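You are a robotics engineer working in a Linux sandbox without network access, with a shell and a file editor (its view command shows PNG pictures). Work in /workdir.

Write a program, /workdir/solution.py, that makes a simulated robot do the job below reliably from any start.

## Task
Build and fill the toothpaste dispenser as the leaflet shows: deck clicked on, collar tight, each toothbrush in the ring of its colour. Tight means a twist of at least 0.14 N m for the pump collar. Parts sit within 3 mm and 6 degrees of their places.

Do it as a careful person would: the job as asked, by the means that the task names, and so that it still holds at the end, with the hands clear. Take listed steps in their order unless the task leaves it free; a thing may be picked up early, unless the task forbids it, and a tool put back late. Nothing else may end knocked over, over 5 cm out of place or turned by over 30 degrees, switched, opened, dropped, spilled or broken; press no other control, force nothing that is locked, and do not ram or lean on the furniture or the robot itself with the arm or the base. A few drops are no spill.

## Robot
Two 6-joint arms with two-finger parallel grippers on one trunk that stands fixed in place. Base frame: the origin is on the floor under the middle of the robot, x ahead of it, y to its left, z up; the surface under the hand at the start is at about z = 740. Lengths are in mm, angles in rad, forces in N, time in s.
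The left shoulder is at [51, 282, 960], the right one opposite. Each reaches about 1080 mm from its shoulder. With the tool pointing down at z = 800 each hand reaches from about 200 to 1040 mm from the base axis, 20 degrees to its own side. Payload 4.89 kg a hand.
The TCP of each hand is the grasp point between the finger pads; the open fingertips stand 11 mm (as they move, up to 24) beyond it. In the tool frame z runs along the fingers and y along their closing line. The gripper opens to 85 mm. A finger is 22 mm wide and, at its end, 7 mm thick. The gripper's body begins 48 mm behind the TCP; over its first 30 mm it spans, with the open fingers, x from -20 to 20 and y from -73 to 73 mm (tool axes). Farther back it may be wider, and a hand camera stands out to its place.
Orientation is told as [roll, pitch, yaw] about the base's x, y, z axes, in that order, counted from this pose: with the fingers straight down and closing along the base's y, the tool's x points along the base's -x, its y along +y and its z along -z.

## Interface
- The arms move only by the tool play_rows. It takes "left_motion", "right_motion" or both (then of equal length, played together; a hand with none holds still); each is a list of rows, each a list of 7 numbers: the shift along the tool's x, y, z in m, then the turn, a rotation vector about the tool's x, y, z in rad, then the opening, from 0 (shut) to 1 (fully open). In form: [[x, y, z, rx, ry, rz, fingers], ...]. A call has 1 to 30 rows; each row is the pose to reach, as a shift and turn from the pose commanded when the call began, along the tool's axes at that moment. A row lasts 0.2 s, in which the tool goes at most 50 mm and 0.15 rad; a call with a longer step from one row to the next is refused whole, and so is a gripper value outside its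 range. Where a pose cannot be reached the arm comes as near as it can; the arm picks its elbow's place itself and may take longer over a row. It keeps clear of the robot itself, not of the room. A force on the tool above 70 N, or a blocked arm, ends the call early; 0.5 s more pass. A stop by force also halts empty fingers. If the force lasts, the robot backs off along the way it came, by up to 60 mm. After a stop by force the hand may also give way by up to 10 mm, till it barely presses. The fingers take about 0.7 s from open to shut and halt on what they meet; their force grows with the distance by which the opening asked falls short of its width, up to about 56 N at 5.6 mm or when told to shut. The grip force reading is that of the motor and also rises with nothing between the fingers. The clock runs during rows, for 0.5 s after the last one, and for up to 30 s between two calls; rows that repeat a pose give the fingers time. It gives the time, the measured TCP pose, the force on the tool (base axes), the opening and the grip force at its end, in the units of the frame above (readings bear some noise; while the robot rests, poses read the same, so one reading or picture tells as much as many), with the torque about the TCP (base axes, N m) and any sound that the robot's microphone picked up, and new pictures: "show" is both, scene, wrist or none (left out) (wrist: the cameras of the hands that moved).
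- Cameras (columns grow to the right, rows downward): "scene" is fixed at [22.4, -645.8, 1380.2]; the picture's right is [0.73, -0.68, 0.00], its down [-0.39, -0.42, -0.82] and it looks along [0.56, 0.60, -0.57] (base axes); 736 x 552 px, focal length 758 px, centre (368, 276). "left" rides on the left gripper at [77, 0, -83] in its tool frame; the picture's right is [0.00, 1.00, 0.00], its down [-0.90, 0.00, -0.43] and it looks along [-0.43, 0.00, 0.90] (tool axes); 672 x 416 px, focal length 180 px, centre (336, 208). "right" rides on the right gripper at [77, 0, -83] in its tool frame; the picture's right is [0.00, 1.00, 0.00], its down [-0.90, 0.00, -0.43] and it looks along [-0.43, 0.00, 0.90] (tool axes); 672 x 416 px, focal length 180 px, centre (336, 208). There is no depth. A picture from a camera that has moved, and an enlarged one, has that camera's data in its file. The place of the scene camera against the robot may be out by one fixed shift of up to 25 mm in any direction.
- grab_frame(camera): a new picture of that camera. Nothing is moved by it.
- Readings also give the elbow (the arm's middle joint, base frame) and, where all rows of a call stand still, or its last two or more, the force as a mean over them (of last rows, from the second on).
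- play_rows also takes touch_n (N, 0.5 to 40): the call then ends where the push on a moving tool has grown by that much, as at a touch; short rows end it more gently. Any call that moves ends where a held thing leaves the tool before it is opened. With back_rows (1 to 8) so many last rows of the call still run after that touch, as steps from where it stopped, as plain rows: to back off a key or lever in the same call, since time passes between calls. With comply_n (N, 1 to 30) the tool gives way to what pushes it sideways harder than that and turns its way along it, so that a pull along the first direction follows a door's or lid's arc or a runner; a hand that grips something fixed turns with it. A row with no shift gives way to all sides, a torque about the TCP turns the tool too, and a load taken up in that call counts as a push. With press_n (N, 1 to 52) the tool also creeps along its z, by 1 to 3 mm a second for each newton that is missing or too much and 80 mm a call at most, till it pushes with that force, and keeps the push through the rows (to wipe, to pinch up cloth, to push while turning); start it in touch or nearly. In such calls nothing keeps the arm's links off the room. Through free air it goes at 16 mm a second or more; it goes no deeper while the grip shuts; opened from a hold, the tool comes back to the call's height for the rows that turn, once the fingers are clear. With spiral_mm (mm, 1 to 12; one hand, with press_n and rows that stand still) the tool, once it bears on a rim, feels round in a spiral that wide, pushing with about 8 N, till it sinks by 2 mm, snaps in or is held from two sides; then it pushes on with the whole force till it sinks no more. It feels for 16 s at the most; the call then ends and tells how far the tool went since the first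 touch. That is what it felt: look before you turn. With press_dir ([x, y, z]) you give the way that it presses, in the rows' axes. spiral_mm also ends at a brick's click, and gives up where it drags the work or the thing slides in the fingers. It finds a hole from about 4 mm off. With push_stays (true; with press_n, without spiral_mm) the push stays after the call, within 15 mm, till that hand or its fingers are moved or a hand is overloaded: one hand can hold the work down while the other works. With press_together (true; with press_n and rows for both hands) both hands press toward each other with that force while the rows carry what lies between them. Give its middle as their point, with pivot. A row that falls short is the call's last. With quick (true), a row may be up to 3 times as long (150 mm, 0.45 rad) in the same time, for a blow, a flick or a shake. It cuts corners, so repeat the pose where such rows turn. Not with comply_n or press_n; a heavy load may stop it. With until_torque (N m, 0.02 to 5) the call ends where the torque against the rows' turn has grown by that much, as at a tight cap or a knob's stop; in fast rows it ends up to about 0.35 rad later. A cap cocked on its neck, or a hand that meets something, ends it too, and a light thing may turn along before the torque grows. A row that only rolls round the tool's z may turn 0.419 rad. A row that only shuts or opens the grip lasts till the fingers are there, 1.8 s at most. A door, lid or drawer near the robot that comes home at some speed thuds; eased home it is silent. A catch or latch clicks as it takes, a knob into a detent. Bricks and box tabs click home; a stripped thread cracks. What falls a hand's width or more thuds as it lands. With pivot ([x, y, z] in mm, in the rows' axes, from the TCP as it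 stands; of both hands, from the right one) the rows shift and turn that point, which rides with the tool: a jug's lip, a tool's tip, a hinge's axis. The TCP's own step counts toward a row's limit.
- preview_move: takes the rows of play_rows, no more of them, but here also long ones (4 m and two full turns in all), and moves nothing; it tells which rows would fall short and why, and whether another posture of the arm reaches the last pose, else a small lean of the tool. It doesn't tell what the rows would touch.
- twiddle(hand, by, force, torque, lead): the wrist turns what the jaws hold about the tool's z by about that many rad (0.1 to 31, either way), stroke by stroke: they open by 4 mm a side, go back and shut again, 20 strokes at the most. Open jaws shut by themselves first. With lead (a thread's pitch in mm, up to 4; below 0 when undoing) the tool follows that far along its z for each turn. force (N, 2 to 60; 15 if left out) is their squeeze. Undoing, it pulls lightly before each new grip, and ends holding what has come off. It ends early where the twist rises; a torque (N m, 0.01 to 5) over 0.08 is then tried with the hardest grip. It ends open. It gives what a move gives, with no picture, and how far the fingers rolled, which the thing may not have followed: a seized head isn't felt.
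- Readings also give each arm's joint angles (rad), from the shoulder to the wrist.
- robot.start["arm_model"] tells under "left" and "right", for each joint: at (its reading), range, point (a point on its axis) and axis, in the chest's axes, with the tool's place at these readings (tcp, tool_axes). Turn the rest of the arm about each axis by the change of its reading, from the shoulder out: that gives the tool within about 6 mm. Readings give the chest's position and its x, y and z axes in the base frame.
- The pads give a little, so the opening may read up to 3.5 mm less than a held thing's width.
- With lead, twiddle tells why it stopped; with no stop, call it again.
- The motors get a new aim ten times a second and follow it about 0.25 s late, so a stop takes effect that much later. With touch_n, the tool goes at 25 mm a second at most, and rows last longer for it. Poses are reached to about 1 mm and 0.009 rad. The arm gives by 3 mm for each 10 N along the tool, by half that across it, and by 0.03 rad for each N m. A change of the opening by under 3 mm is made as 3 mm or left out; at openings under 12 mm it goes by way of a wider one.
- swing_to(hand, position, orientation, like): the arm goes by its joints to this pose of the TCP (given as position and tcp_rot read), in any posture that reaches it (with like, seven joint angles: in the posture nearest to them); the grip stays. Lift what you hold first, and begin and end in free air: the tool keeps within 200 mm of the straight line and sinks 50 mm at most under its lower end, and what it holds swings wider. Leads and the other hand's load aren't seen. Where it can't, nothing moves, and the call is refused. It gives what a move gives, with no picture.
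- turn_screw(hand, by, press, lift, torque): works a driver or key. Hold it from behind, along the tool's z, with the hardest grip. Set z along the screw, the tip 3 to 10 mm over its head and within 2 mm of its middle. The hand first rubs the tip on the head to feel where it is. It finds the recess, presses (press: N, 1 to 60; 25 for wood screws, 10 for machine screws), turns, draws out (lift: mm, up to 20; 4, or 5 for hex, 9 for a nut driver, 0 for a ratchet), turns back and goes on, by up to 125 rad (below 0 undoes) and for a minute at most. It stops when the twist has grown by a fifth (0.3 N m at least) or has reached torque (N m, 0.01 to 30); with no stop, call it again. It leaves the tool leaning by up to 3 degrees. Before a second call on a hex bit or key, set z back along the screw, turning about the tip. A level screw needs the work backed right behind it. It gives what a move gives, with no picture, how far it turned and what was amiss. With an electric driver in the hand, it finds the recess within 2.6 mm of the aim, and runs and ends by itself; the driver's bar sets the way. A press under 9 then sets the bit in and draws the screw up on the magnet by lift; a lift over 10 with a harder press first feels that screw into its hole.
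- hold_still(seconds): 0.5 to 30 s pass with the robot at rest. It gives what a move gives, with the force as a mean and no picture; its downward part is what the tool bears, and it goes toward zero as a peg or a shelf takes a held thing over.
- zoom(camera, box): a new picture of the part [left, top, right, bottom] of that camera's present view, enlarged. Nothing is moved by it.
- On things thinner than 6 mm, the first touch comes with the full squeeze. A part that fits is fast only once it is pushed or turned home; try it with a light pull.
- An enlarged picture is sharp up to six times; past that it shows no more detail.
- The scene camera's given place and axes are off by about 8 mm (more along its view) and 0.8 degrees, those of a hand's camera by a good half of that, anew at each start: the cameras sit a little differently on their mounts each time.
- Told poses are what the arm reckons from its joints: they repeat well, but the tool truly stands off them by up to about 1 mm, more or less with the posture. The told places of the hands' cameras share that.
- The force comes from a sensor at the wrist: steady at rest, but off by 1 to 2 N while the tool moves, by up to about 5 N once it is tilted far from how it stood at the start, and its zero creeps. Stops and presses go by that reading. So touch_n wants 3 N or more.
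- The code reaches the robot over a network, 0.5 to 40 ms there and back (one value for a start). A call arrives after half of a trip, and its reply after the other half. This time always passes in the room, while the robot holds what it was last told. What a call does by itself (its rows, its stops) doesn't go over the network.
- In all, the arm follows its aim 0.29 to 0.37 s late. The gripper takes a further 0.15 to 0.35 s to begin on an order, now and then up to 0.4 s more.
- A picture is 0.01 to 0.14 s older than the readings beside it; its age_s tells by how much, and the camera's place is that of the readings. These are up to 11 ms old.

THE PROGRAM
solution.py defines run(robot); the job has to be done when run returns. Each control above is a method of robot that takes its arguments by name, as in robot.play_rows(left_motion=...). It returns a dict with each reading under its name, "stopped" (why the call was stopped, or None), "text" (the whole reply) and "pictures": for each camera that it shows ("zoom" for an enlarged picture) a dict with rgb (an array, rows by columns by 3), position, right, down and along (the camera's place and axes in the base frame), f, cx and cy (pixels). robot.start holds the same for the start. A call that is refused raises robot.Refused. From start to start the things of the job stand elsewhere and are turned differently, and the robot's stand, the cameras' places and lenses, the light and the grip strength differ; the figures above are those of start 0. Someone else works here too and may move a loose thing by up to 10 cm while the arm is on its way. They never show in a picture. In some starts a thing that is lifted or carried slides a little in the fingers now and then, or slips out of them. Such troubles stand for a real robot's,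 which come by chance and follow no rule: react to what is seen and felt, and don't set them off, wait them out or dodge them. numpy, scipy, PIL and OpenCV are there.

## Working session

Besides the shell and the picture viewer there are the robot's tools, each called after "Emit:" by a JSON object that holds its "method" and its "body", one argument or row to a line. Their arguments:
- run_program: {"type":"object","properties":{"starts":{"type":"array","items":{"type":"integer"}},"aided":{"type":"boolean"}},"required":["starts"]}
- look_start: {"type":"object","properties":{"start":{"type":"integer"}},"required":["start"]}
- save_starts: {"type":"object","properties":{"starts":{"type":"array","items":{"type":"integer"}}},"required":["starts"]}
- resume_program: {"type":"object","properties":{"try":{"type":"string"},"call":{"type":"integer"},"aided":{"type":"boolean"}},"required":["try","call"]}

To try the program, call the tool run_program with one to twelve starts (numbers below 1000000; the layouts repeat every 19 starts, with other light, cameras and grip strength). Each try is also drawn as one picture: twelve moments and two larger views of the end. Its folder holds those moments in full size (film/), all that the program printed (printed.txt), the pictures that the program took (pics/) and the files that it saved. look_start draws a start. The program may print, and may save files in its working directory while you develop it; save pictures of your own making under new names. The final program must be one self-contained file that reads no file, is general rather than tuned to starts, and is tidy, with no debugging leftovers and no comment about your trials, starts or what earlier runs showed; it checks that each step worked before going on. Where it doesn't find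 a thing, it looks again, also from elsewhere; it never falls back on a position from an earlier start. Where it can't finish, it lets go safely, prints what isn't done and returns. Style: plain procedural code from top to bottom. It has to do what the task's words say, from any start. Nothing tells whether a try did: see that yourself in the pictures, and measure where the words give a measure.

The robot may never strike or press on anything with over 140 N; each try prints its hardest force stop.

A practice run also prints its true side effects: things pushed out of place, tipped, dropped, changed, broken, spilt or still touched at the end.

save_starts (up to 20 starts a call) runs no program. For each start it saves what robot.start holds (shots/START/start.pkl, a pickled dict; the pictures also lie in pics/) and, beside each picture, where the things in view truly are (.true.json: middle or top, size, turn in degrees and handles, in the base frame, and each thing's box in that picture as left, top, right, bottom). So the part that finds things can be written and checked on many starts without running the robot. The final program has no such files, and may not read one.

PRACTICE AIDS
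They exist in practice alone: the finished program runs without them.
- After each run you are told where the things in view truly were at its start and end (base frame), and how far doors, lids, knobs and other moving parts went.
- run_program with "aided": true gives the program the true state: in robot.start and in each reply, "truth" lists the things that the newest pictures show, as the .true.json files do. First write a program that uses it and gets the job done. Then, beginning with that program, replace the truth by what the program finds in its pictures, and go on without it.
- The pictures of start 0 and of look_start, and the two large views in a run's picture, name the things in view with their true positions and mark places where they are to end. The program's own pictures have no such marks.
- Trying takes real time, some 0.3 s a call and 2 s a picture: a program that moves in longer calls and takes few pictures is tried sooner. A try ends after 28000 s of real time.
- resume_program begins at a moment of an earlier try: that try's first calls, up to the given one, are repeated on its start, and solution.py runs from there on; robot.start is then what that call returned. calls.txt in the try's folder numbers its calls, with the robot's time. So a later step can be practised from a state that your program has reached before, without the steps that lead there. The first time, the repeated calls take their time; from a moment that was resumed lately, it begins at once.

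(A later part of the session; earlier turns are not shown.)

View /workdir/tmp/leaf.png

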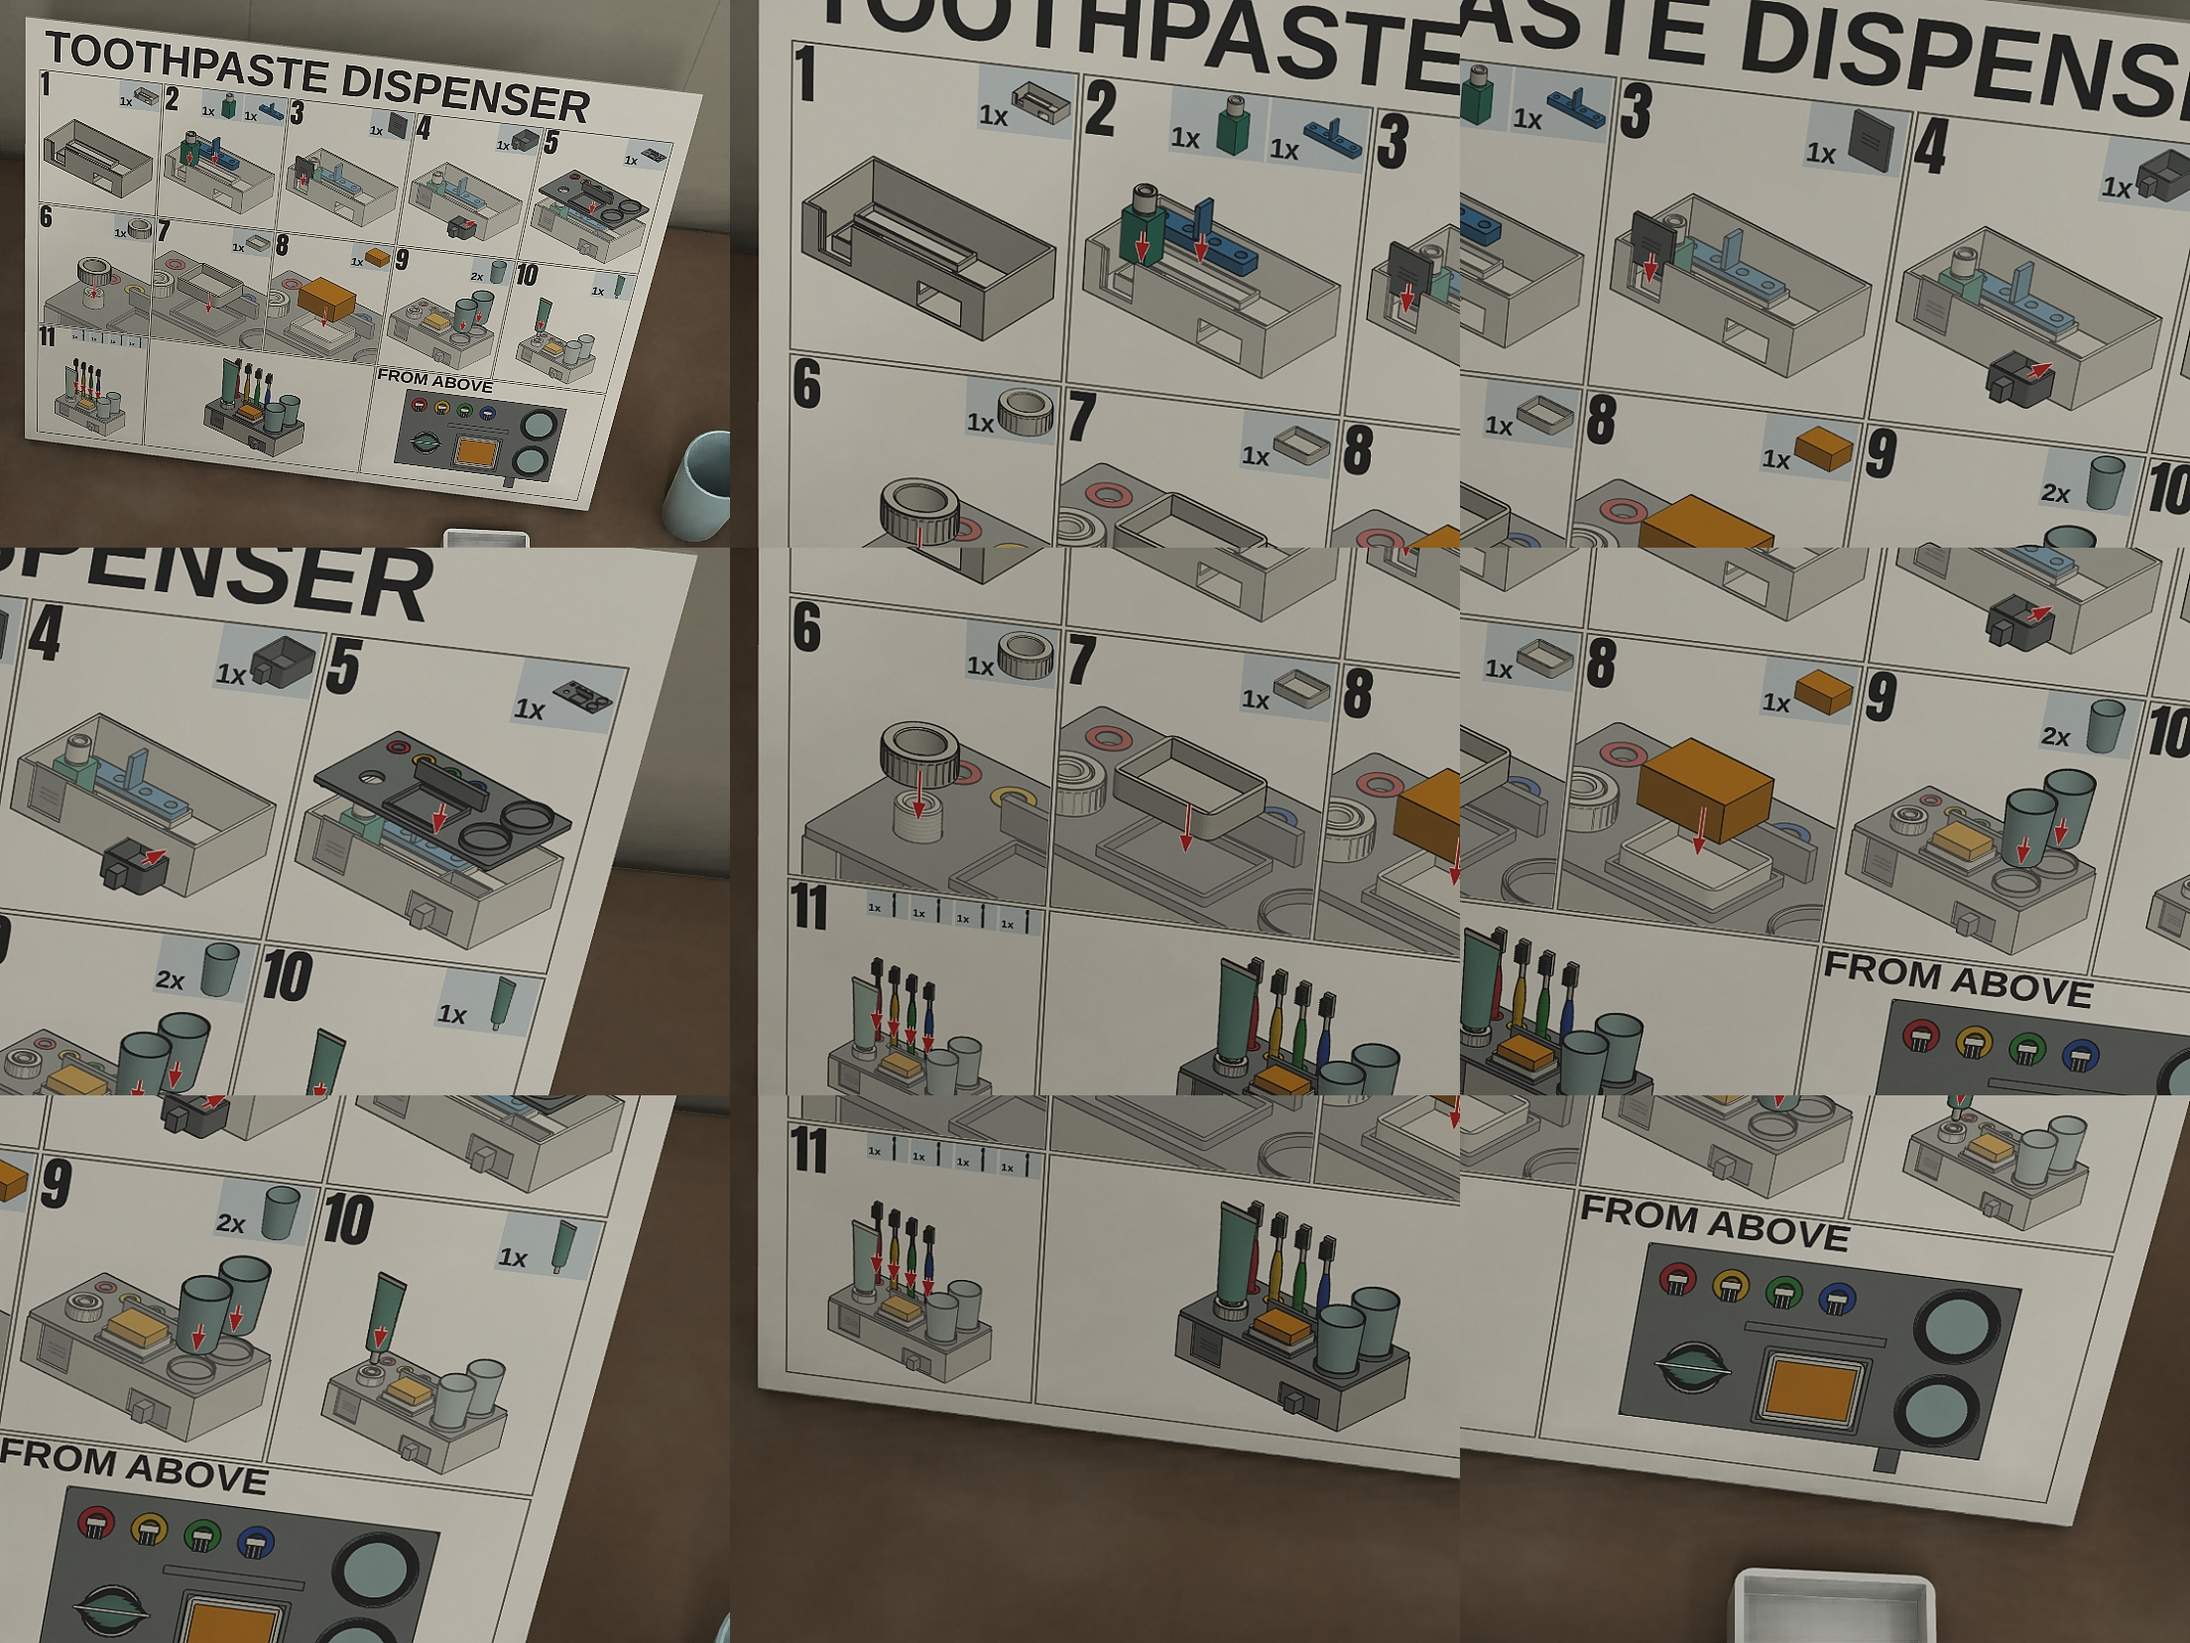

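View /workdir/tmp/m1.png

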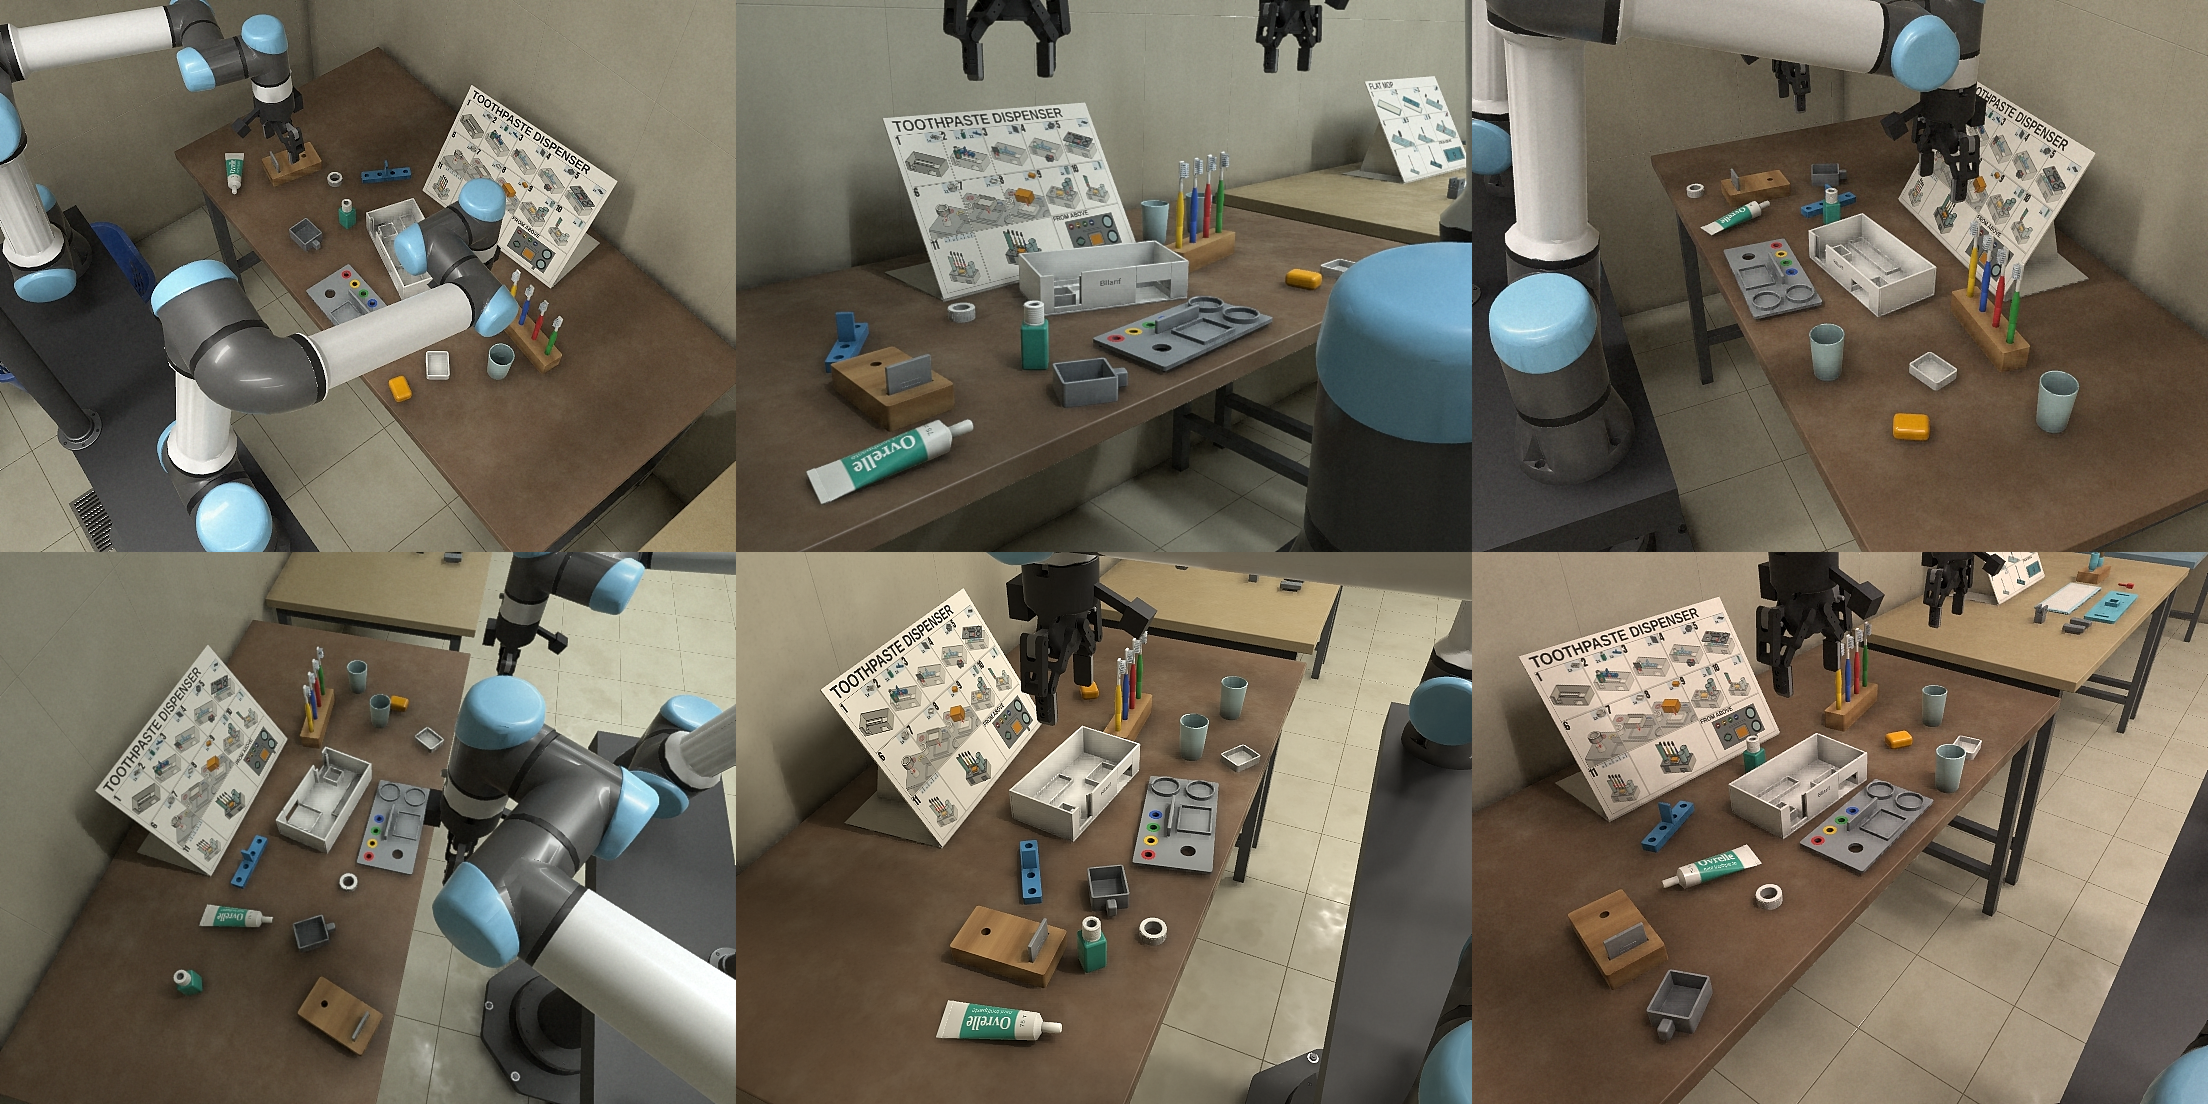

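View /workdir/tmp/m2.png

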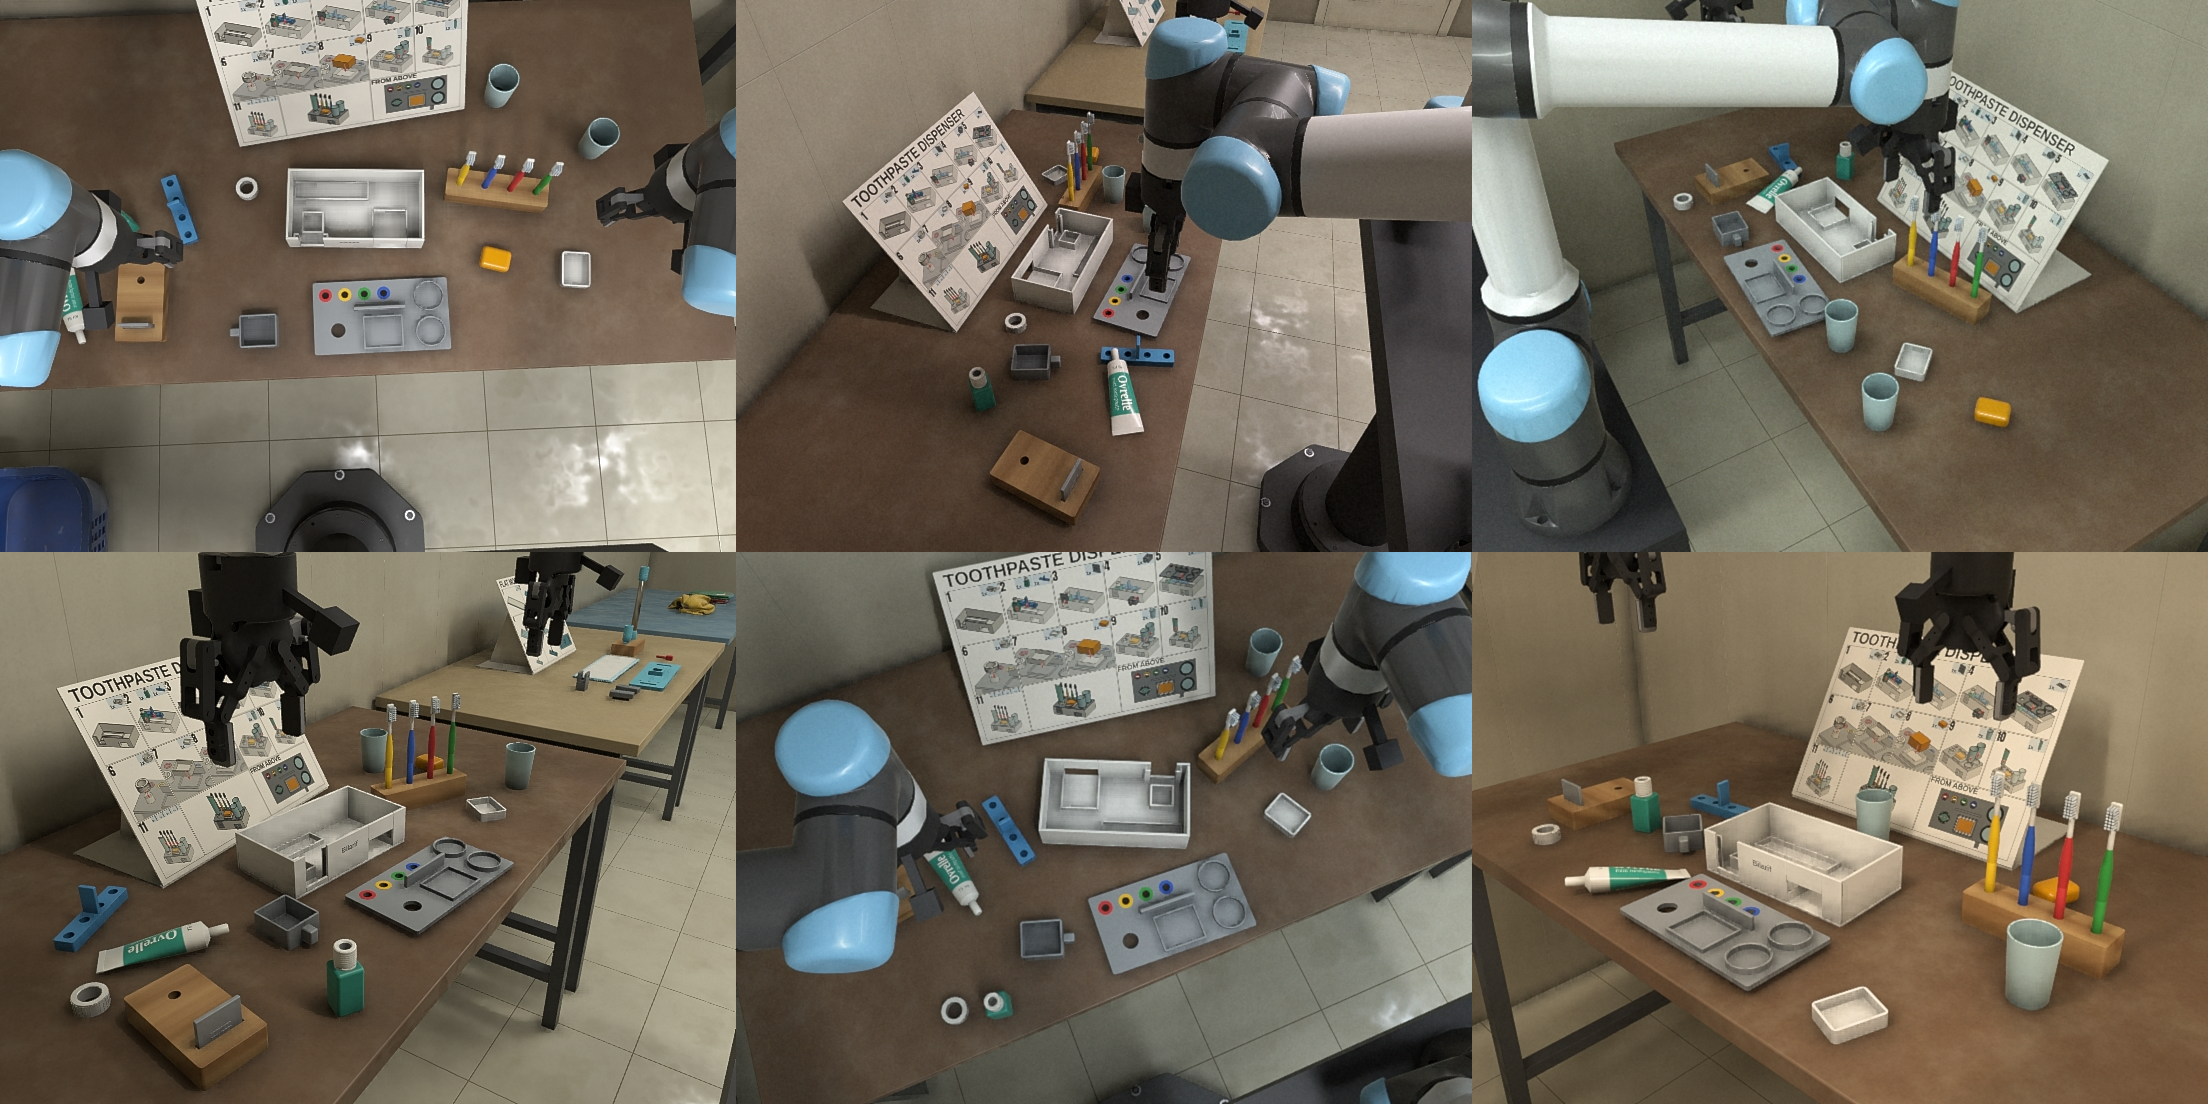

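```bash
cd /workdir; cat > tmp/tab.py <<'E'
import json,collections
T=collections.defaultdict(list)
for s in range(19):
    th={}
    for c in ('scene','left','right'):
        for t in json.load(open(f'shots/{s}/pics/000_{c}.true.json'))['things']:
            th[(t['name'],tuple(t['centre']))]=t
    for (n,_),t in th.items(): T[n].append((s,t))
for n,l in T.items():
    print(n,len(l),set(tuple(t['size']) for s,t in l),set(t['tilt'] for s,t in l),set(t['centre'][2] for s,t in l), set(k for s,t in l for k in t)-{'name','centre','size','yaw','tilt','box','foot_top_z'})
    if 'brush' in n and 'rest' not in n and 'yellow' not in n: continue
    print('   ',' '.join(f"{s}:({t['centre'][0]:.0f},{t['centre'][1]:.0f},{t['yaw']:.0f})" for s,t in l))
E
python3 tmp/tab.py
```

```text
dispenser case 19 {(236.0, 126.0, 62.0)} {0} {771.0} set()
    0:(566,4,87) 1:(678,-99,-87) 2:(777,-165,-97) 3:(638,-153,-103) 4:(610,-28,-93) 5:(593,14,-86) 6:(742,-39,-106) 7:(757,11,-112) 8:(625,-144,-81) 9:(773,-212,79) 10:(653,-93,-97) 11:(757,0,-93) 12:(750,-81,-93) 13:(762,-46,87) 14:(665,-69,93) 15:(746,-51,-99) 16:(643,-134,65) 17:(667,64,-87) 18:(613,36,-91)
brush rest 19 {(128.0, 28.0, 54.0)} {0} {767.0} set()
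    0:(395,214,-14) 1:(657,189,168) 2:(984,40,56) 3:(605,45,21) 4:(445,273,-10) 5:(750,310,-81) 6:(857,193,150) 7:(811,406,144) 8:(660,134,-170) 9:(898,-21,85) 10:(634,125,121) 11:(881,212,-72) 12:(768,235,-161) 13:(564,145,13) 14:(712,227,-95) 15:(890,259,112) 16:(676,44,-169) 17:(744,317,97) 18:(737,179,88)
paste pump 19 {(32.0, 32.0, 82.0)} {0} {781.0} set()
    0:(513,179,-18) 1:(496,372,129) 2:(632,351,151) 3:(793,148,-79) 4:(769,-63,-145) 5:(620,282,77) 6:(687,132,6) 7:(615,252,48) 8:(636,62,-10) 9:(906,262,28) 10:(476,244,-44) 11:(876,-4,-172) 12:(741,329,-139) 13:(787,300,38) 14:(805,117,36) 15:(527,210,150) 16:(413,149,-99) 17:(623,355,109) 18:(484,284,-130)
push paddle 19 {(52.0, 5.0, 57.0)} {0} {772.0} set()
    0:(437,380,-57) 1:(567,349,-91) 2:(709,263,-99) 3:(486,281,-112) 4:(512,413,-111) 5:(452,372,-94) 6:(637,381,-101) 7:(610,425,-90) 8:(490,264,-91) 9:(566,259,-107) 10:(542,269,-87) 11:(691,439,-104) 12:(559,298,-92) 13:(597,407,-101) 14:(528,203,-87) 15:(588,336,-100) 16:(625,247,-82) 17:(569,472,-90) 18:(510,425,-90)
floss drawer 19 {(56.0, 82.0, 30.0)} {0} {755.0} set()
    0:(537,261,65) 1:(837,244,159) 2:(761,18,-93) 3:(448,94,-105) 4:(654,176,-137) 5:(469,258,-141) 6:(578,148,4) 7:(512,249,-26) 8:(713,257,68) 9:(703,103,-58) 10:(501,125,-149) 11:(580,456,-156) 12:(543,104,-180) 13:(729,209,-73) 14:(496,41,-6) 15:(658,138,-98) 16:(479,47,-19) 17:(627,269,-36) 18:(724,412,165)
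mint toothpaste 19 {(50.0, 34.0, 155.0)} {97, 95} {753.0} set()
    0:(682,188,-7) 1:(496,258,-108) 2:(651,84,-11) 3:(753,236,-126) 4:(529,178,51) 5:(707,111,-179) 6:(546,442,148) 7:(521,490,172) 8:(460,156,-79) 9:(872,111,96) 10:(538,383,105) 11:(735,253,-19) 12:(607,425,111) 13:(574,223,-157) 14:(648,132,-65) 15:(761,254,140) 16:(632,149,102) 17:(499,216,62) 18:(427,472,-37)
red toothbrush 19 {(13.0, 18.0, 186.0)} {0} {837.0} set()
yellow toothbrush 19 {(13.0, 18.0, 186.0)} {0} {837.0} set()
    0:(650,-278,-116) 1:(696,-331,-76) 2:(786,-342,-72) 3:(623,-398,-88) 4:(653,-272,-111) 5:(647,-273,-61) 6:(809,-313,-95) 7:(764,-176,-81) 8:(728,-325,-94) 9:(866,-399,-86) 10:(643,-263,-86) 11:(865,-267,-81) 12:(786,-265,-100) 13:(809,-231,-92) 14:(719,-249,-71) 15:(751,-249,-115) 16:(648,-322,-70) 17:(743,-175,-90) 18:(711,-122,-91)
green toothbrush 19 {(13.0, 18.0, 186.0)} {0} {837.0} set()
blue toothbrush 19 {(13.0, 18.0, 186.0)} {0} {837.0} set()
small beaker 38 {(54.0, 53.0, 78.0)} {0} {779.0} set()
    0:(392,-206,122) 0:(377,-291,1) 1:(484,-341,-179) 1:(855,-331,-43) 2:(850,-596,-15) 2:(688,-471,66) 3:(424,-533,4) 3:(528,-466,159) 4:(522,-338,-162) 4:(741,-364,99) 5:(546,-195,30) 5:(414,-111,104) 6:(712,-250,-169) 6:(701,-402,-158) 7:(917,-400,161) 7:(920,-275,178) 8:(444,-368,41) 8:(699,-605,-12) 9:(802,-614,150) 9:(712,-503,12) 10:(502,-293,-27) 10:(470,-471,-149) 11:(703,-397,25) 11:(552,-183,10) 12:(963,-350,-27) 12:(856,-515,-50) 13:(616,-225,-74) 13:(733,-315,-75) 14:(528,-325,-73) 14:(492,-495,-81) 15:(874,-392,75) 15:(602,-475,100) 16:(802,-479,4) 16:(560,-480,-41) 17:(814,63,-149) 17:(639,-290,72) 18:(597,-399,73) 18:(557,-289,-166)
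soap holder 19 {(62.0, 50.0, 16.0)} {0} {748.0} set()
    0:(467,-319,86) 1:(792,-183,-86) 2:(562,-434,17) 3:(426,-402,148) 4:(508,-243,-13) 5:(493,-296,-1) 6:(604,-314,52) 7:(563,-368,-90) 8:(594,-440,107) 9:(571,-468,-34) 10:(408,-309,-123) 11:(585,-327,-81) 12:(629,-464,174) 13:(897,-365,-117) 14:(605,-427,-140) 15:(601,-330,-39) 16:(523,-390,26) 17:(489,-181,161) 18:(569,-170,-87)
amber soap 19 {(52.0, 38.0, 24.0)} {0} {752.0} set()
    0:(509,-231,131) 1:(486,-191,178) 2:(659,-387,-26) 3:(490,-320,-29) 4:(449,-367,-93) 5:(430,-362,7) 6:(502,-309,-106) 7:(569,-261,-168) 8:(502,-538,-28) 9:(676,-573,176) 10:(785,-432,-55) 11:(712,-268,-123) 12:(653,-324,-106) 13:(840,-476,97) 14:(645,-577,132) 15:(783,-459,171) 16:(705,-564,-118) 17:(845,-212,-20) 18:(734,-379,149)
top deck 19 {(236.0, 126.0, 32.0)} {0} {756.0} set()
    0:(395,-3,-88) 1:(503,-13,-85) 2:(606,-143,-93) 3:(449,-107,-88) 4:(458,-26,-90) 5:(430,65,-88) 6:(547,-94,-90) 7:(556,39,-87) 8:(449,-80,-93) 9:(601,-192,-90) 10:(458,-81,-77) 11:(604,2,-89) 12:(562,-118,-90) 13:(591,-30,-96) 14:(503,-144,-94) 15:(565,-66,-98) 16:(447,-148,-93) 17:(510,40,-90) 18:(454,-9,-90)
pump collar 19 {(38.0, 38.0, 17.0)} {0} {748.0} set()
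    0:(756,320,-63) 1:(636,101,-84) 2:(554,68,-39) 3:(583,116,-90) 4:(689,280,3) 5:(639,429,-162) 6:(742,264,-147) 7:(817,231,152) 8:(410,318,-141) 9:(668,-23,-97) 10:(415,166,107) 11:(621,243,148) 12:(802,114,72) 13:(802,130,-91) 14:(455,195,117) 15:(757,362,177) 16:(433,215,-7) 17:(499,432,-81) 18:(731,23,30)
```

Emit:
{"method": "save_starts", "body": {
  "starts": [19,20,21,28,38,40,47,1902]
}}

```text
shots/19: start.pkl, pics/000_scene.true.json, pics/000_right.true.json, pics/000_left.true.json
shots/20: start.pkl, pics/000_scene.true.json, pics/000_right.true.json, pics/000_left.true.json
shots/21: start.pkl, pics/000_scene.true.json, pics/000_right.true.json, pics/000_left.true.json
shots/28: start.pkl, pics/000_scene.true.json, pics/000_right.true.json, pics/000_left.true.json
shots/38: start.pkl, pics/000_scene.true.json, pics/000_right.true.json, pics/000_left.true.json
shots/40: start.pkl, pics/000_scene.true.json, pics/000_right.true.json, pics/000_left.true.json
shots/47: start.pkl, pics/000_scene.true.json, pics/000_right.true.json, pics/000_left.true.json
shots/1902: start.pkl, pics/000_scene.true.json, pics/000_right.true.json, pics/000_left.true.json
```

```bash
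cd /workdir; python3 -c "
import json,pickle
for s in (0,19,38,1,20,2,21,40,1902,9,28,47):
    th={}
    for c in ('scene','left','right'):
        for t in json.load(open(f'shots/{s}/pics/000_{c}.true.json'))['things']: th[t['name']]=t
    d=pickle.load(open(f'shots/{s}/start.pkl','rb'))
    print(s,[(th[n]['centre'],th[n]['yaw']) for n in ('dispenser case','brush rest','mint toothpaste','red toothbrush')],d['left_position'],d['pictures']['scene']['position'],d['pictures']['left']['position']-d['left_position'])
"
cat > solution.py <<'E'
import numpy as np, os, time, pickle
from scipy.spatial.transform import Rotation as Rot
R0=np.diag([-1.,1,-1])
S={}
def pose(r,h):
    T=np.eye(4);T[:3,:3]=Rot.from_euler('xyz',r[h+'_tcp_rot']).as_matrix()@R0;T[:3,3]=r[h+'_position'];return T
def mk(p,yaw=0,pitch=0,roll=0):
    T=np.eye(4);T[:3,:3]=Rot.from_euler('xyz',[roll,pitch,yaw],degrees=True).as_matrix()@R0;T[:3,3]=p;return T
def move(robot,h,T,op=1.0):
    D=np.linalg.inv(pose(S['r'],h))@T
    rv=Rot.from_matrix(D[:3,:3]).as_rotvec()
    n=int(max(np.linalg.norm(D[:3,3])/45,np.linalg.norm(rv)/0.14))+1
    rows=[[*(D[:3,3]*k/n/1000),*(rv*k/n),op] for k in range(1,n+1)]
    t=time.time()
    S['r']=r=robot.play_rows(**{h+'_motion':[[float(v) for v in w] for w in rows]})
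    E=np.linalg.inv(T)@pose(r,h)
    print('move',n,r['t'],r['stopped'],E[:3,3].round(2),Rot.from_matrix(E[:3,:3]).as_rotvec().round(4),'%.2f'%(time.time()-t))
    return r
def run(robot):
    print(os.getcwd(),os.cpu_count())
    S['r']=robot.start
    print(robot.start['truth'][:1] if isinstance(robot.start['truth'],list) else str(robot.start['truth'])[:600])
    r=move(robot,'left',mk([560,100,950]))
    print(r['text']);print([k for k in r])
    for i in range(3): move(robot,'left',mk([560,100,950]))
    r=robot.hold_still(seconds=1);print(r['left_position'],r['left_tcp_rot'])
    t=time.time();r=robot.grab_frame(camera='left');print(time.time()-t,r['text'],[k for k in r])
    t=time.time();r=robot.zoom(camera='left',box=[168,20,504,228]);print(time.time()-t,r['text'],{k:v for k,v in r['pictures']['zoom'].items() if k!='rgb'},r['pictures']['zoom']['rgb'].shape)
    t=time.time();r=robot.zoom(camera='left',box=[236,100,436,300]);print(time.time()-t,r['text'],{k:v for k,v in r['pictures']['zoom'].items() if k!='rgb'},r['pictures']['zoom']['rgb'].shape)
    move(robot,'left',mk([680,-99,880]))
    robot.grab_frame(camera='left')
    robot.zoom(camera='left',box=[168,20,504,228])
    r=robot.preview_move(left_motion=[[-0.5,0,0,0,0,0,1]]);print(r)
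    r=robot.preview_move(left_motion=[[0,0,-0.05,0,0,0,1]]);print(r)
    r=robot.preview_move(left_motion=[[0,-0.25,-0.1,0,0,0,1]]);print(r)
    r=robot.preview_move(left_motion=[[0,0,0,0,0,3,1]]);print(r)
    r=robot.preview_move(left_motion=[[0,0,0,0,0,-3,1]]);print(r)
E
```

```text
0 [([566.0, 4.0, 771.0], 87.0), ([395.0, 214.0, 767.0], -14.0), ([682.0, 188.0, 753.0], -7.0), ([611.0, -359.0, 837.0], -116.0)] [625.5, 248.0, 1002.7] [  22.4 -645.8 1380.2] [-77.4  -0.2  84.2]
19 [([566.0, 4.0, 771.0], 87.0), ([395.0, 214.0, 767.0], -14.0), ([682.0, 189.0, 753.0], -7.0), ([611.0, -359.0, 837.0], -116.0)] [537.0, 160.7, 1097.8] [ 260.4  726.8 1426.4] [-76.6  -0.2  83.8]
38 [([566.0, 4.0, 771.0], 87.0), ([395.0, 214.0, 767.0], -14.0), ([682.0, 189.0, 753.0], -7.0), ([611.0, -359.0, 837.0], -116.0)] [593.5, 165.1, 1018.4] [ 180.5  -65.9 1786.9] [-76.5  -0.1  84.5]
1 [([678.0, -99.0, 771.0], -87.0), ([657.0, 189.0, 767.0], 168.0), ([496.0, 258.0, 753.0], -108.0), ([717.0, -418.0, 837.0], -76.0)] [594.7, 204.5, 1087.6] [ 298.   -40.4 1784.6] [-76.8   0.4  83.9]
20 [([678.0, -99.0, 771.0], -87.0), ([657.0, 189.0, 767.0], 168.0), ([496.0, 258.0, 753.0], -108.0), ([717.0, -418.0, 837.0], -76.0)] [637.1, 220.0, 1044.6] [ 305.    88.1 1778. ] [-77.1   0.1  83.7]
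2 [([777.0, -165.0, 771.0], -97.0), ([984.0, 40.0, 767.0], 56.0), ([651.0, 84.0, 753.0], -11.0), ([814.0, -427.0, 837.0], -72.0)] [545.1, 130.3, 1015.9] [ 394.7 -881.9 1474.5] [-77.1   0.5  84.1]
21 [([777.0, -165.0, 771.0], -97.0), ([984.0, 40.0, 767.0], 56.0), ([651.0, 85.0, 753.0], -11.0), ([814.0, -427.0, 837.0], -72.0)] [543.1, 137.2, 1040.5] [ 580.1 -778.2 1645.1] [-76.8   0.5  84.4]
40 [([777.0, -165.0, 771.0], -97.0), ([984.0, 40.0, 767.0], 56.0), ([651.0, 84.0, 753.0], -11.0), ([814.0, -427.0, 837.0], -72.0)] [542.9, 138.4, 1099.6] [ 262.4 -942.2 1260.6] [-77.   -0.6  84.4]
1902 [([777.0, -165.0, 771.0], -97.0), ([984.0, 40.0, 767.0], 56.0), ([651.0, 84.0, 753.0], -11.0), ([814.0, -427.0, 837.0], -72.0)] [556.6, 68.0, 1091.7] [  168.5 -1484.8  1859.5] [-76.8  -0.5  84.2]
9 [([773.0, -212.0, 771.0], 79.0), ([898.0, -21.0, 767.0], 85.0), ([872.0, 111.0, 753.0], 96.0), ([872.0, -488.0, 837.0], -86.0)] [472.3, 43.6, 1102.0] [ 520.9  395.4 1718.5] [-77.3   0.3  84.2]
28 [([773.0, -212.0, 771.0], 79.0), ([898.0, -21.0, 767.0], 85.0), ([872.0, 111.0, 753.0], 96.0), ([872.0, -488.0, 837.0], -86.0)] [474.3, 5.0, 1099.4] [ 505.3  597.1 1515.6] [-76.7   0.   83.9]
47 [([773.0, -212.0, 771.0], 79.0), ([898.0, -21.0, 767.0], 85.0), ([872.0, 111.0, 753.0], 96.0), ([872.0, -488.0, 837.0], -86.0)] [556.1, 70.0, 1068.0] [ 203.8 -836.1 2010. ] [-76.6   0.3  83.9]
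```

Emit:
{"method": "run_program", "body": {
  "starts": [1],
  "aided": true
}}

```text
start 1: the program ran to its end; ended at 7 s after 16 calls; force stops 0; side effects: none; picture: runs/005_start1/film.png
truly, at the start (base frame, mm): dispenser case middle [678.0, -99.0, 771.0], turned -87.0 degrees; brush rest middle [657.0, 189.0, 767.0], turned 168.0 degrees; paste pump middle [496.0, 372.0, 781.0], turned 129.0 degrees; push paddle middle [567.0, 349.0, 772.0], turned -91.0 degrees; floss drawer middle [837.0, 244.0, 755.0], turned 159.0 degrees; mint toothpaste middle [496.0, 258.0, 753.0], turned -108.0 degrees; red toothbrush middle [717.0, -418.0, 837.0], turned -76.0 degrees; yellow toothbrush middle [696.0, -331.0, 837.0], turned -76.0 degrees; green toothbrush middle [728.0, -462.0, 837.0], turned -76.0 degrees; blue toothbrush middle [706.0, -375.0, 837.0], turned -76.0 degrees; small beaker middle [484.0, -341.0, 779.0], turned -179.0 degrees; small beaker middle [855.0, -331.0, 779.0], turned -43.0 degrees; soap holder middle [792.0, -183.0, 748.0], turned -86.0 degrees; amber soap middle [486.0, -191.0, 752.0], turned 178.0 degrees; top deck middle [503.0, -13.0, 756.0], turned -85.0 degrees; pump collar middle [636.0, 101.0, 748.0], turned -84.0 degrees
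truly, at the end (base frame, mm): dispenser case middle [678.0, -99.0, 771.0], turned -87.0 degrees; brush rest middle [657.0, 189.0, 767.0], turned 168.0 degrees; floss drawer middle [837.0, 244.0, 755.0], turned 159.0 degrees; mint toothpaste middle [496.0, 258.0, 753.0], turned -108.0 degrees; red toothbrush middle [717.0, -418.0, 837.0], turned -76.0 degrees; yellow toothbrush middle [696.0, -331.0, 837.0], turned -76.0 degrees; green toothbrush middle [728.0, -462.0, 837.0], turned -76.0 degrees; blue toothbrush middle [706.0, -375.0, 837.0], turned -76.0 degrees; small beaker middle [484.0, -341.0, 779.0], turned -179.0 degrees; small beaker middle [855.0, -331.0, 779.0], turned -43.0 degrees; soap holder middle [792.0, -183.0, 748.0], turned -86.0 degrees; amber soap middle [486.0, -191.0, 752.0], turned 178.0 degrees; top deck middle [503.0, -13.0, 756.0], turned -85.0 degrees; pump collar middle [636.0, 101.0, 748.0], turned -84.0 degrees; dispenser leaflet middle [947.0, -47.0, 873.0], turned -91.0 degrees; toothbrush block middle [714.0, -396.0, 760.0], turned -76.0 degrees
)', 'left hand would fall short': 'row 1 (row 1: joint 6 at its end (1 is at the shoulder); short by 2.0 mm and 0.471 rad; another posture of the arm reaches the last pose)', 'truth': [{'name': 'dispenser case', 'centre': [678.0, -99.0, 771.0], 'size': [236.0, 126.0, 62.0], 'yaw': -87.0, 'tilt': 0, 'foot_top_z': [740.0, 802.0]}, {'name': 'brush rest', 'centre': [657.0, 189.0, 767.0], 'size': [128.0, 28.0, 54.0], 'yaw': 168.0, 'tilt': 0, 'foot_top_z': [740.0, 794.0]}, {'name': 'paste pump', 'centre': [496.0, 372.0, 781.0], 'size': [32.0, 32.0, 82.0], 'yaw': 129.0, 'tilt': 0, 'foot_top_z': [740.0, 822.0]}, {'name': 'push paddle', 'centre': [567.0, 349.0, 772.0], 'size': [52.0, 5.0, 57.0], 'yaw':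 -91.0, 'tilt': 0, 'foot_top_z': [744.0, 801.0]}, {'name': 'floss drawer', 'centre': [837.0, 244.0, 755.0], 'size': [56.0, 82.0, 30.0], 'yaw': 159.0, 'tilt': 0, 'foot_top_z': [740.0, 770.0]}, {'name': 'mint toothpaste', 'centre': [496.0, 258.0, 753.0], 'size': [50.0, 34.0, 155.0], 'yaw': -108.0, 'tilt': 97, 'foot_top_z': [724.0, 782.0]}, {'name': 'red toothbrush', 'centre': [717.0, -418.0, 837.0], 'size': [13.0, 18.0, 186.0], 'yaw': -76.0, 'tilt': 0, 'foot_top_z': [744.0, 930.0]}, {'name': 'yellow toothbrush', 'centre': [696.0, -331.0, 837.0], 'size': [13.0, 18.0, 186.0], 'yaw': -76.0, 'tilt': 0, 'foot_top_z': [744.0, 930.0]}, {'name': 'green toothbrush', 'centre': [728.0, -462.0, 837.0], 'size': [13.0, 18.0, 186.0], 'yaw': -76.0, 'tilt': 0, 'foot_top_z': [744.0, 930.0]}, {'name': 'blue toothbrush', 'centre': [706.0, -375.0, 837.0], 'size': [13.0, 18.0, 186.0], 'yaw': -76.0, 'tilt': 0, 'foot_top_z': [744.0, 930.0]}, {'name': 'small beaker', 'centre': [484.0, -341.0, 779.0], 'size': [54.0, 53.0, 78.0], 'yaw': -179.0, 'tilt': 0, 'foot_top_z': [740.0, 818.0]}, {'name': 'small beaker', 'centre': [855.0, -331.0, 779.0], 'size': [54.0, 53.0, 78.0], 'yaw': -43.0, 'tilt': 0, 'foot_top_z': [740.0, 818.0]}, {'name': 'soap holder', 'centre': [792.0, -183.0, 748.0], 'size': [62.0, 50.0, 16.0], 'yaw': -86.0, 'tilt': 0, 'foot_top_z': [740.0, 756.0]}, {'name': 'amber soap', 'centre': [486.0, -191.0, 752.0], 'size': [52.0, 38.0, 24.0], 'yaw': 178.0, 'tilt': 0, 'foot_top_z': [740.0, 764.0]}, {'name': 'top deck', 'centre': [503.0, -13.0, 756.0], 'size': [236.0, 126.0, 32.0], 'yaw': -85.0, 'tilt': 0, 'foot_top_z': [740.0, 772.0]}, {'name': 'pump collar', 'centre': [636.0, 101.0, 748.0], 'size': [38.0, 38.0, 17.0], 'yaw': -84.0, 'tilt': 0, 'foot_top_z': [740.0, 757.0]}], 'pictures': {}}
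```

```bash
cd /workdir; cut -c1-420 runs/005_start1/printed.txt; ls runs/005_start1/pics; cat > tmp/mont.py <<'E'
import sys
from PIL import Image, ImageDraw
def mont(fs,out,cols=3,scale=1.0):
    ims=[Image.open(f).convert('RGB') if isinstance(f,str) else Image.fromarray(f) for f in fs]
    w=int(max(i.width for i in ims)*scale);h=int(max(i.height for i in ims)*scale)
    rows=(len(ims)+cols-1)//cols
    M=Image.new('RGB',(w*min(cols,len(ims)),h*rows))
    for i,(im,f) in enumerate(zip(ims,fs)):
        if scale!=1: im=im.resize((int(im.width*scale),int(im.height*scale)),Image.LANCZOS)
        if isinstance(f,str): ImageDraw.Draw(im).text((3,3),f.split('/')[-1],fill=(255,255,0))
        M.paste(im,(w*(i%cols),h*(i//cols)))
    M.save(out)
if __name__=='__main__':
    mont(sys.argv[3:],'/workdir/tmp/o.png',int(sys.argv[1]),float(sys.argv[2]))
E
python3 tmp/mont.py 3 1 $(ls runs/005_start1/pics/*.png | grep -v 000_)
```

```text
/workdir/runs/005_start1 2
[{'name': 'dispenser case', 'centre': [678.0, -99.0, 771.0], 'size': [236.0, 126.0, 62.0], 'yaw': -87.0, 'tilt': 0, 'foot_top_z': [740.0, 802.0]}]
move 4 1.6 None [ 0.  -0.4  0.4] [-0.002  0.002  0.   ] 0.85
t: 1.6
left_position: [560.0, 99.6, 949.6]
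left_tcp_rot: [0.002, 0.002, 0.0]
left_contact_force: [0.2, 0.0, 0.3]
left_moment: [0.01, 0.03, 0.01]
left_gripper_width: 85.2
left_gripper_force: 0.2
left_joint angles: [0.342, 0.305, 0.0, 1.726, 2.028, 1.573, 0.344]
left_elbow: [178.0, 371.0, 1365.0]
right_position: [624.3, -364.2, 1027.7]
right_tcp_rot: [-0.003, -0.002, 0.001]
right_contact_force: [0.2, 0.1, -0.4]
right_moment: [0.0, 0.03, 0.01]
right_gripper_width: 85.2
right_gripper_force: 0.1
right_joint angles: [-0.138, 0.175, 0.0, 1.677, 1.855, 1.574, -0.14]
right_elbow: [134.0, -423.1, 1378.0]
left joints allow a turn about the tool's z of: [3.316, -2.618]
chest position: [-0.1, 0.1, 959.9]
chest axes: [[1.0, -0.0001, 0.0], [0.0001, 1.0, 0.0], [0.0, 0.0, 1.0]]
['stopped', 'text', 't', 'left_position', 'left_tcp_rot', 'left_contact_force', 'left_moment', 'left_gripper_width', 'left_gripper_force', 'left_joint angles', 'left_elbow', 'right_position', 'right_tcp_rot', 'right_contact_force', 'right_moment', 'right_gripper_width', 'right_gripper_force', 'right_joint angles', 'right_elbow', "left joints allow a turn about the tool's z of", 'chest position', 'chest axes', 'truth'
move 1 2.4 None [0.  0.  0.1] [0. 0. 0.] 0.42
move 1 3.2 None [ 0.  -0.1  0.1] [0. 0. 0.] 0.41
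move 1 4.0 None [ 0.2  0.1 -0.8] [0. 0. 0.] 0.39
[559.8, 100.1, 950.8] [0.0, 0.0, 0.0]
0.5656769275665283 taken ['stopped', 'text', 'taken', 'truth', 'pictures']
0.3414642810821533 2.00 times; it has an f, cx and cy of its own {'position': array([ 483. ,  100. , 1034.7]), 'right': array([-1.3e-03,  1.0e+00,  8.0e-04]), 'down': array([9.033e-01, 8.000e-04, 4.289e-01]), 'along': array([ 0.4289,  0.0014, -0.9033]), 'f': 359.5, 'cx': 336.0, 'cy': 376.0, 'age_s': 0.041} (416, 672, 3)
0.3272407054901123 2.08 times; it has an f, cx and cy of its own {'position': array([ 483. ,  100. , 1034.7]), 'right': array([-1.3e-03,  1.0e+00,  8.0e-04]), 'down': array([9.033e-01, 8.000e-04, 4.289e-01]), 'along': array([ 0.4289,  0.0014, -0.9033]), 'f': 373.9, 'cx': 336.0, 'cy': 224.6, 'age_s': 0.028} (416, 672, 3)
move 6 7.3 None [-0.3 -0.2 -0.2] [-0.003  0.004  0.   ] 0.88
{'stopped': None, 'text': 'left hand would fall short: row 1 (row 1: joint 3 at its end (1 is at the shoulder); short by 370.0 mm and 0.0 rad; no clear posture reaches the last pose from here)', 'left hand would fall short': 'row 1 (row 1: joint 3 at its end (1 is at the shoulder); short by 370.0 mm and 0.0 rad; no clear posture reaches the last pose from here)', 'truth': [{'name': 'dispenser case', 'centre': [678.0,
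{'stopped': None, 'text': 'every row is in reach', 'every row is in reach': '', 'truth': [{'name': 'dispenser case', 'centre': [678.0, -99.0, 771.0], 'size': [236.0, 126.0, 62.0], 'yaw': -87.0, 'tilt': 0, 'foot_top_z': [740.0, 802.0]}, {'name': 'brush rest', 'centre': [657.0, 189.0, 767.0], 'size': [128.0, 28.0, 54.0], 'yaw': 168.0, 'tilt': 0, 'foot_top_z': [740.0, 794.0]}, {'name': 'paste pump', 'centre': [496.0, 37
{'stopped': None, 'text': 'left hand would fall short: row 1 (row 1: joint 3 at its end (1 is at the shoulder); short by 125.0 mm and 0.0 rad; no clear posture reaches the last pose from here)', 'left hand would fall short': 'row 1 (row 1: joint 3 at its end (1 is at the shoulder); short by 125.0 mm and 0.0 rad; no clear posture reaches the last pose from here)', 'truth': [{'name': 'dispenser case', 'centre': [678.0,
{'stopped': None, 'text': 'every row is in reach', 'every row is in reach': '', 'truth': [{'name': 'dispenser case', 'centre': [678.0, -99.0, 771.0], 'size': [236.0, 126.0, 62.0], 'yaw': -87.0, 'tilt': 0, 'foot_top_z': [740.0, 802.0]}, {'name': 'brush rest', 'centre': [657.0, 189.0, 767.0], 'size': [128.0, 28.0, 54.0], 'yaw': 168.0, 'tilt': 0, 'foot_top_z': [740.0, 794.0]}, {'name': 'paste pump', 'centre': [496.0, 37
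{'stopped': None, 'text': 'left hand would fall short: row 1 (row 1: joint 6 at its end (1 is at the shoulder); short by 2.0 mm and 0.471 rad; another posture of the arm reaches the last pose)', 'left hand would fall short': 'row 1 (row 1: joint 6 at its end (1 is at the shoulder); short by 2.0 mm and 0.471 rad; another posture of the arm reaches the last pose)', 'truth': [{'name': 'dispenser case', 'centre': [678.0,
000_left.json
000_left.png
000_right.json
000_right.png
000_scene.json
000_scene.png
007_left.json
007_left.png
008_zoom.json
008_zoom.png
009_zoom.json
009_zoom.png
011_left.json
011_left.png
012_zoom.json
012_zoom.png
```

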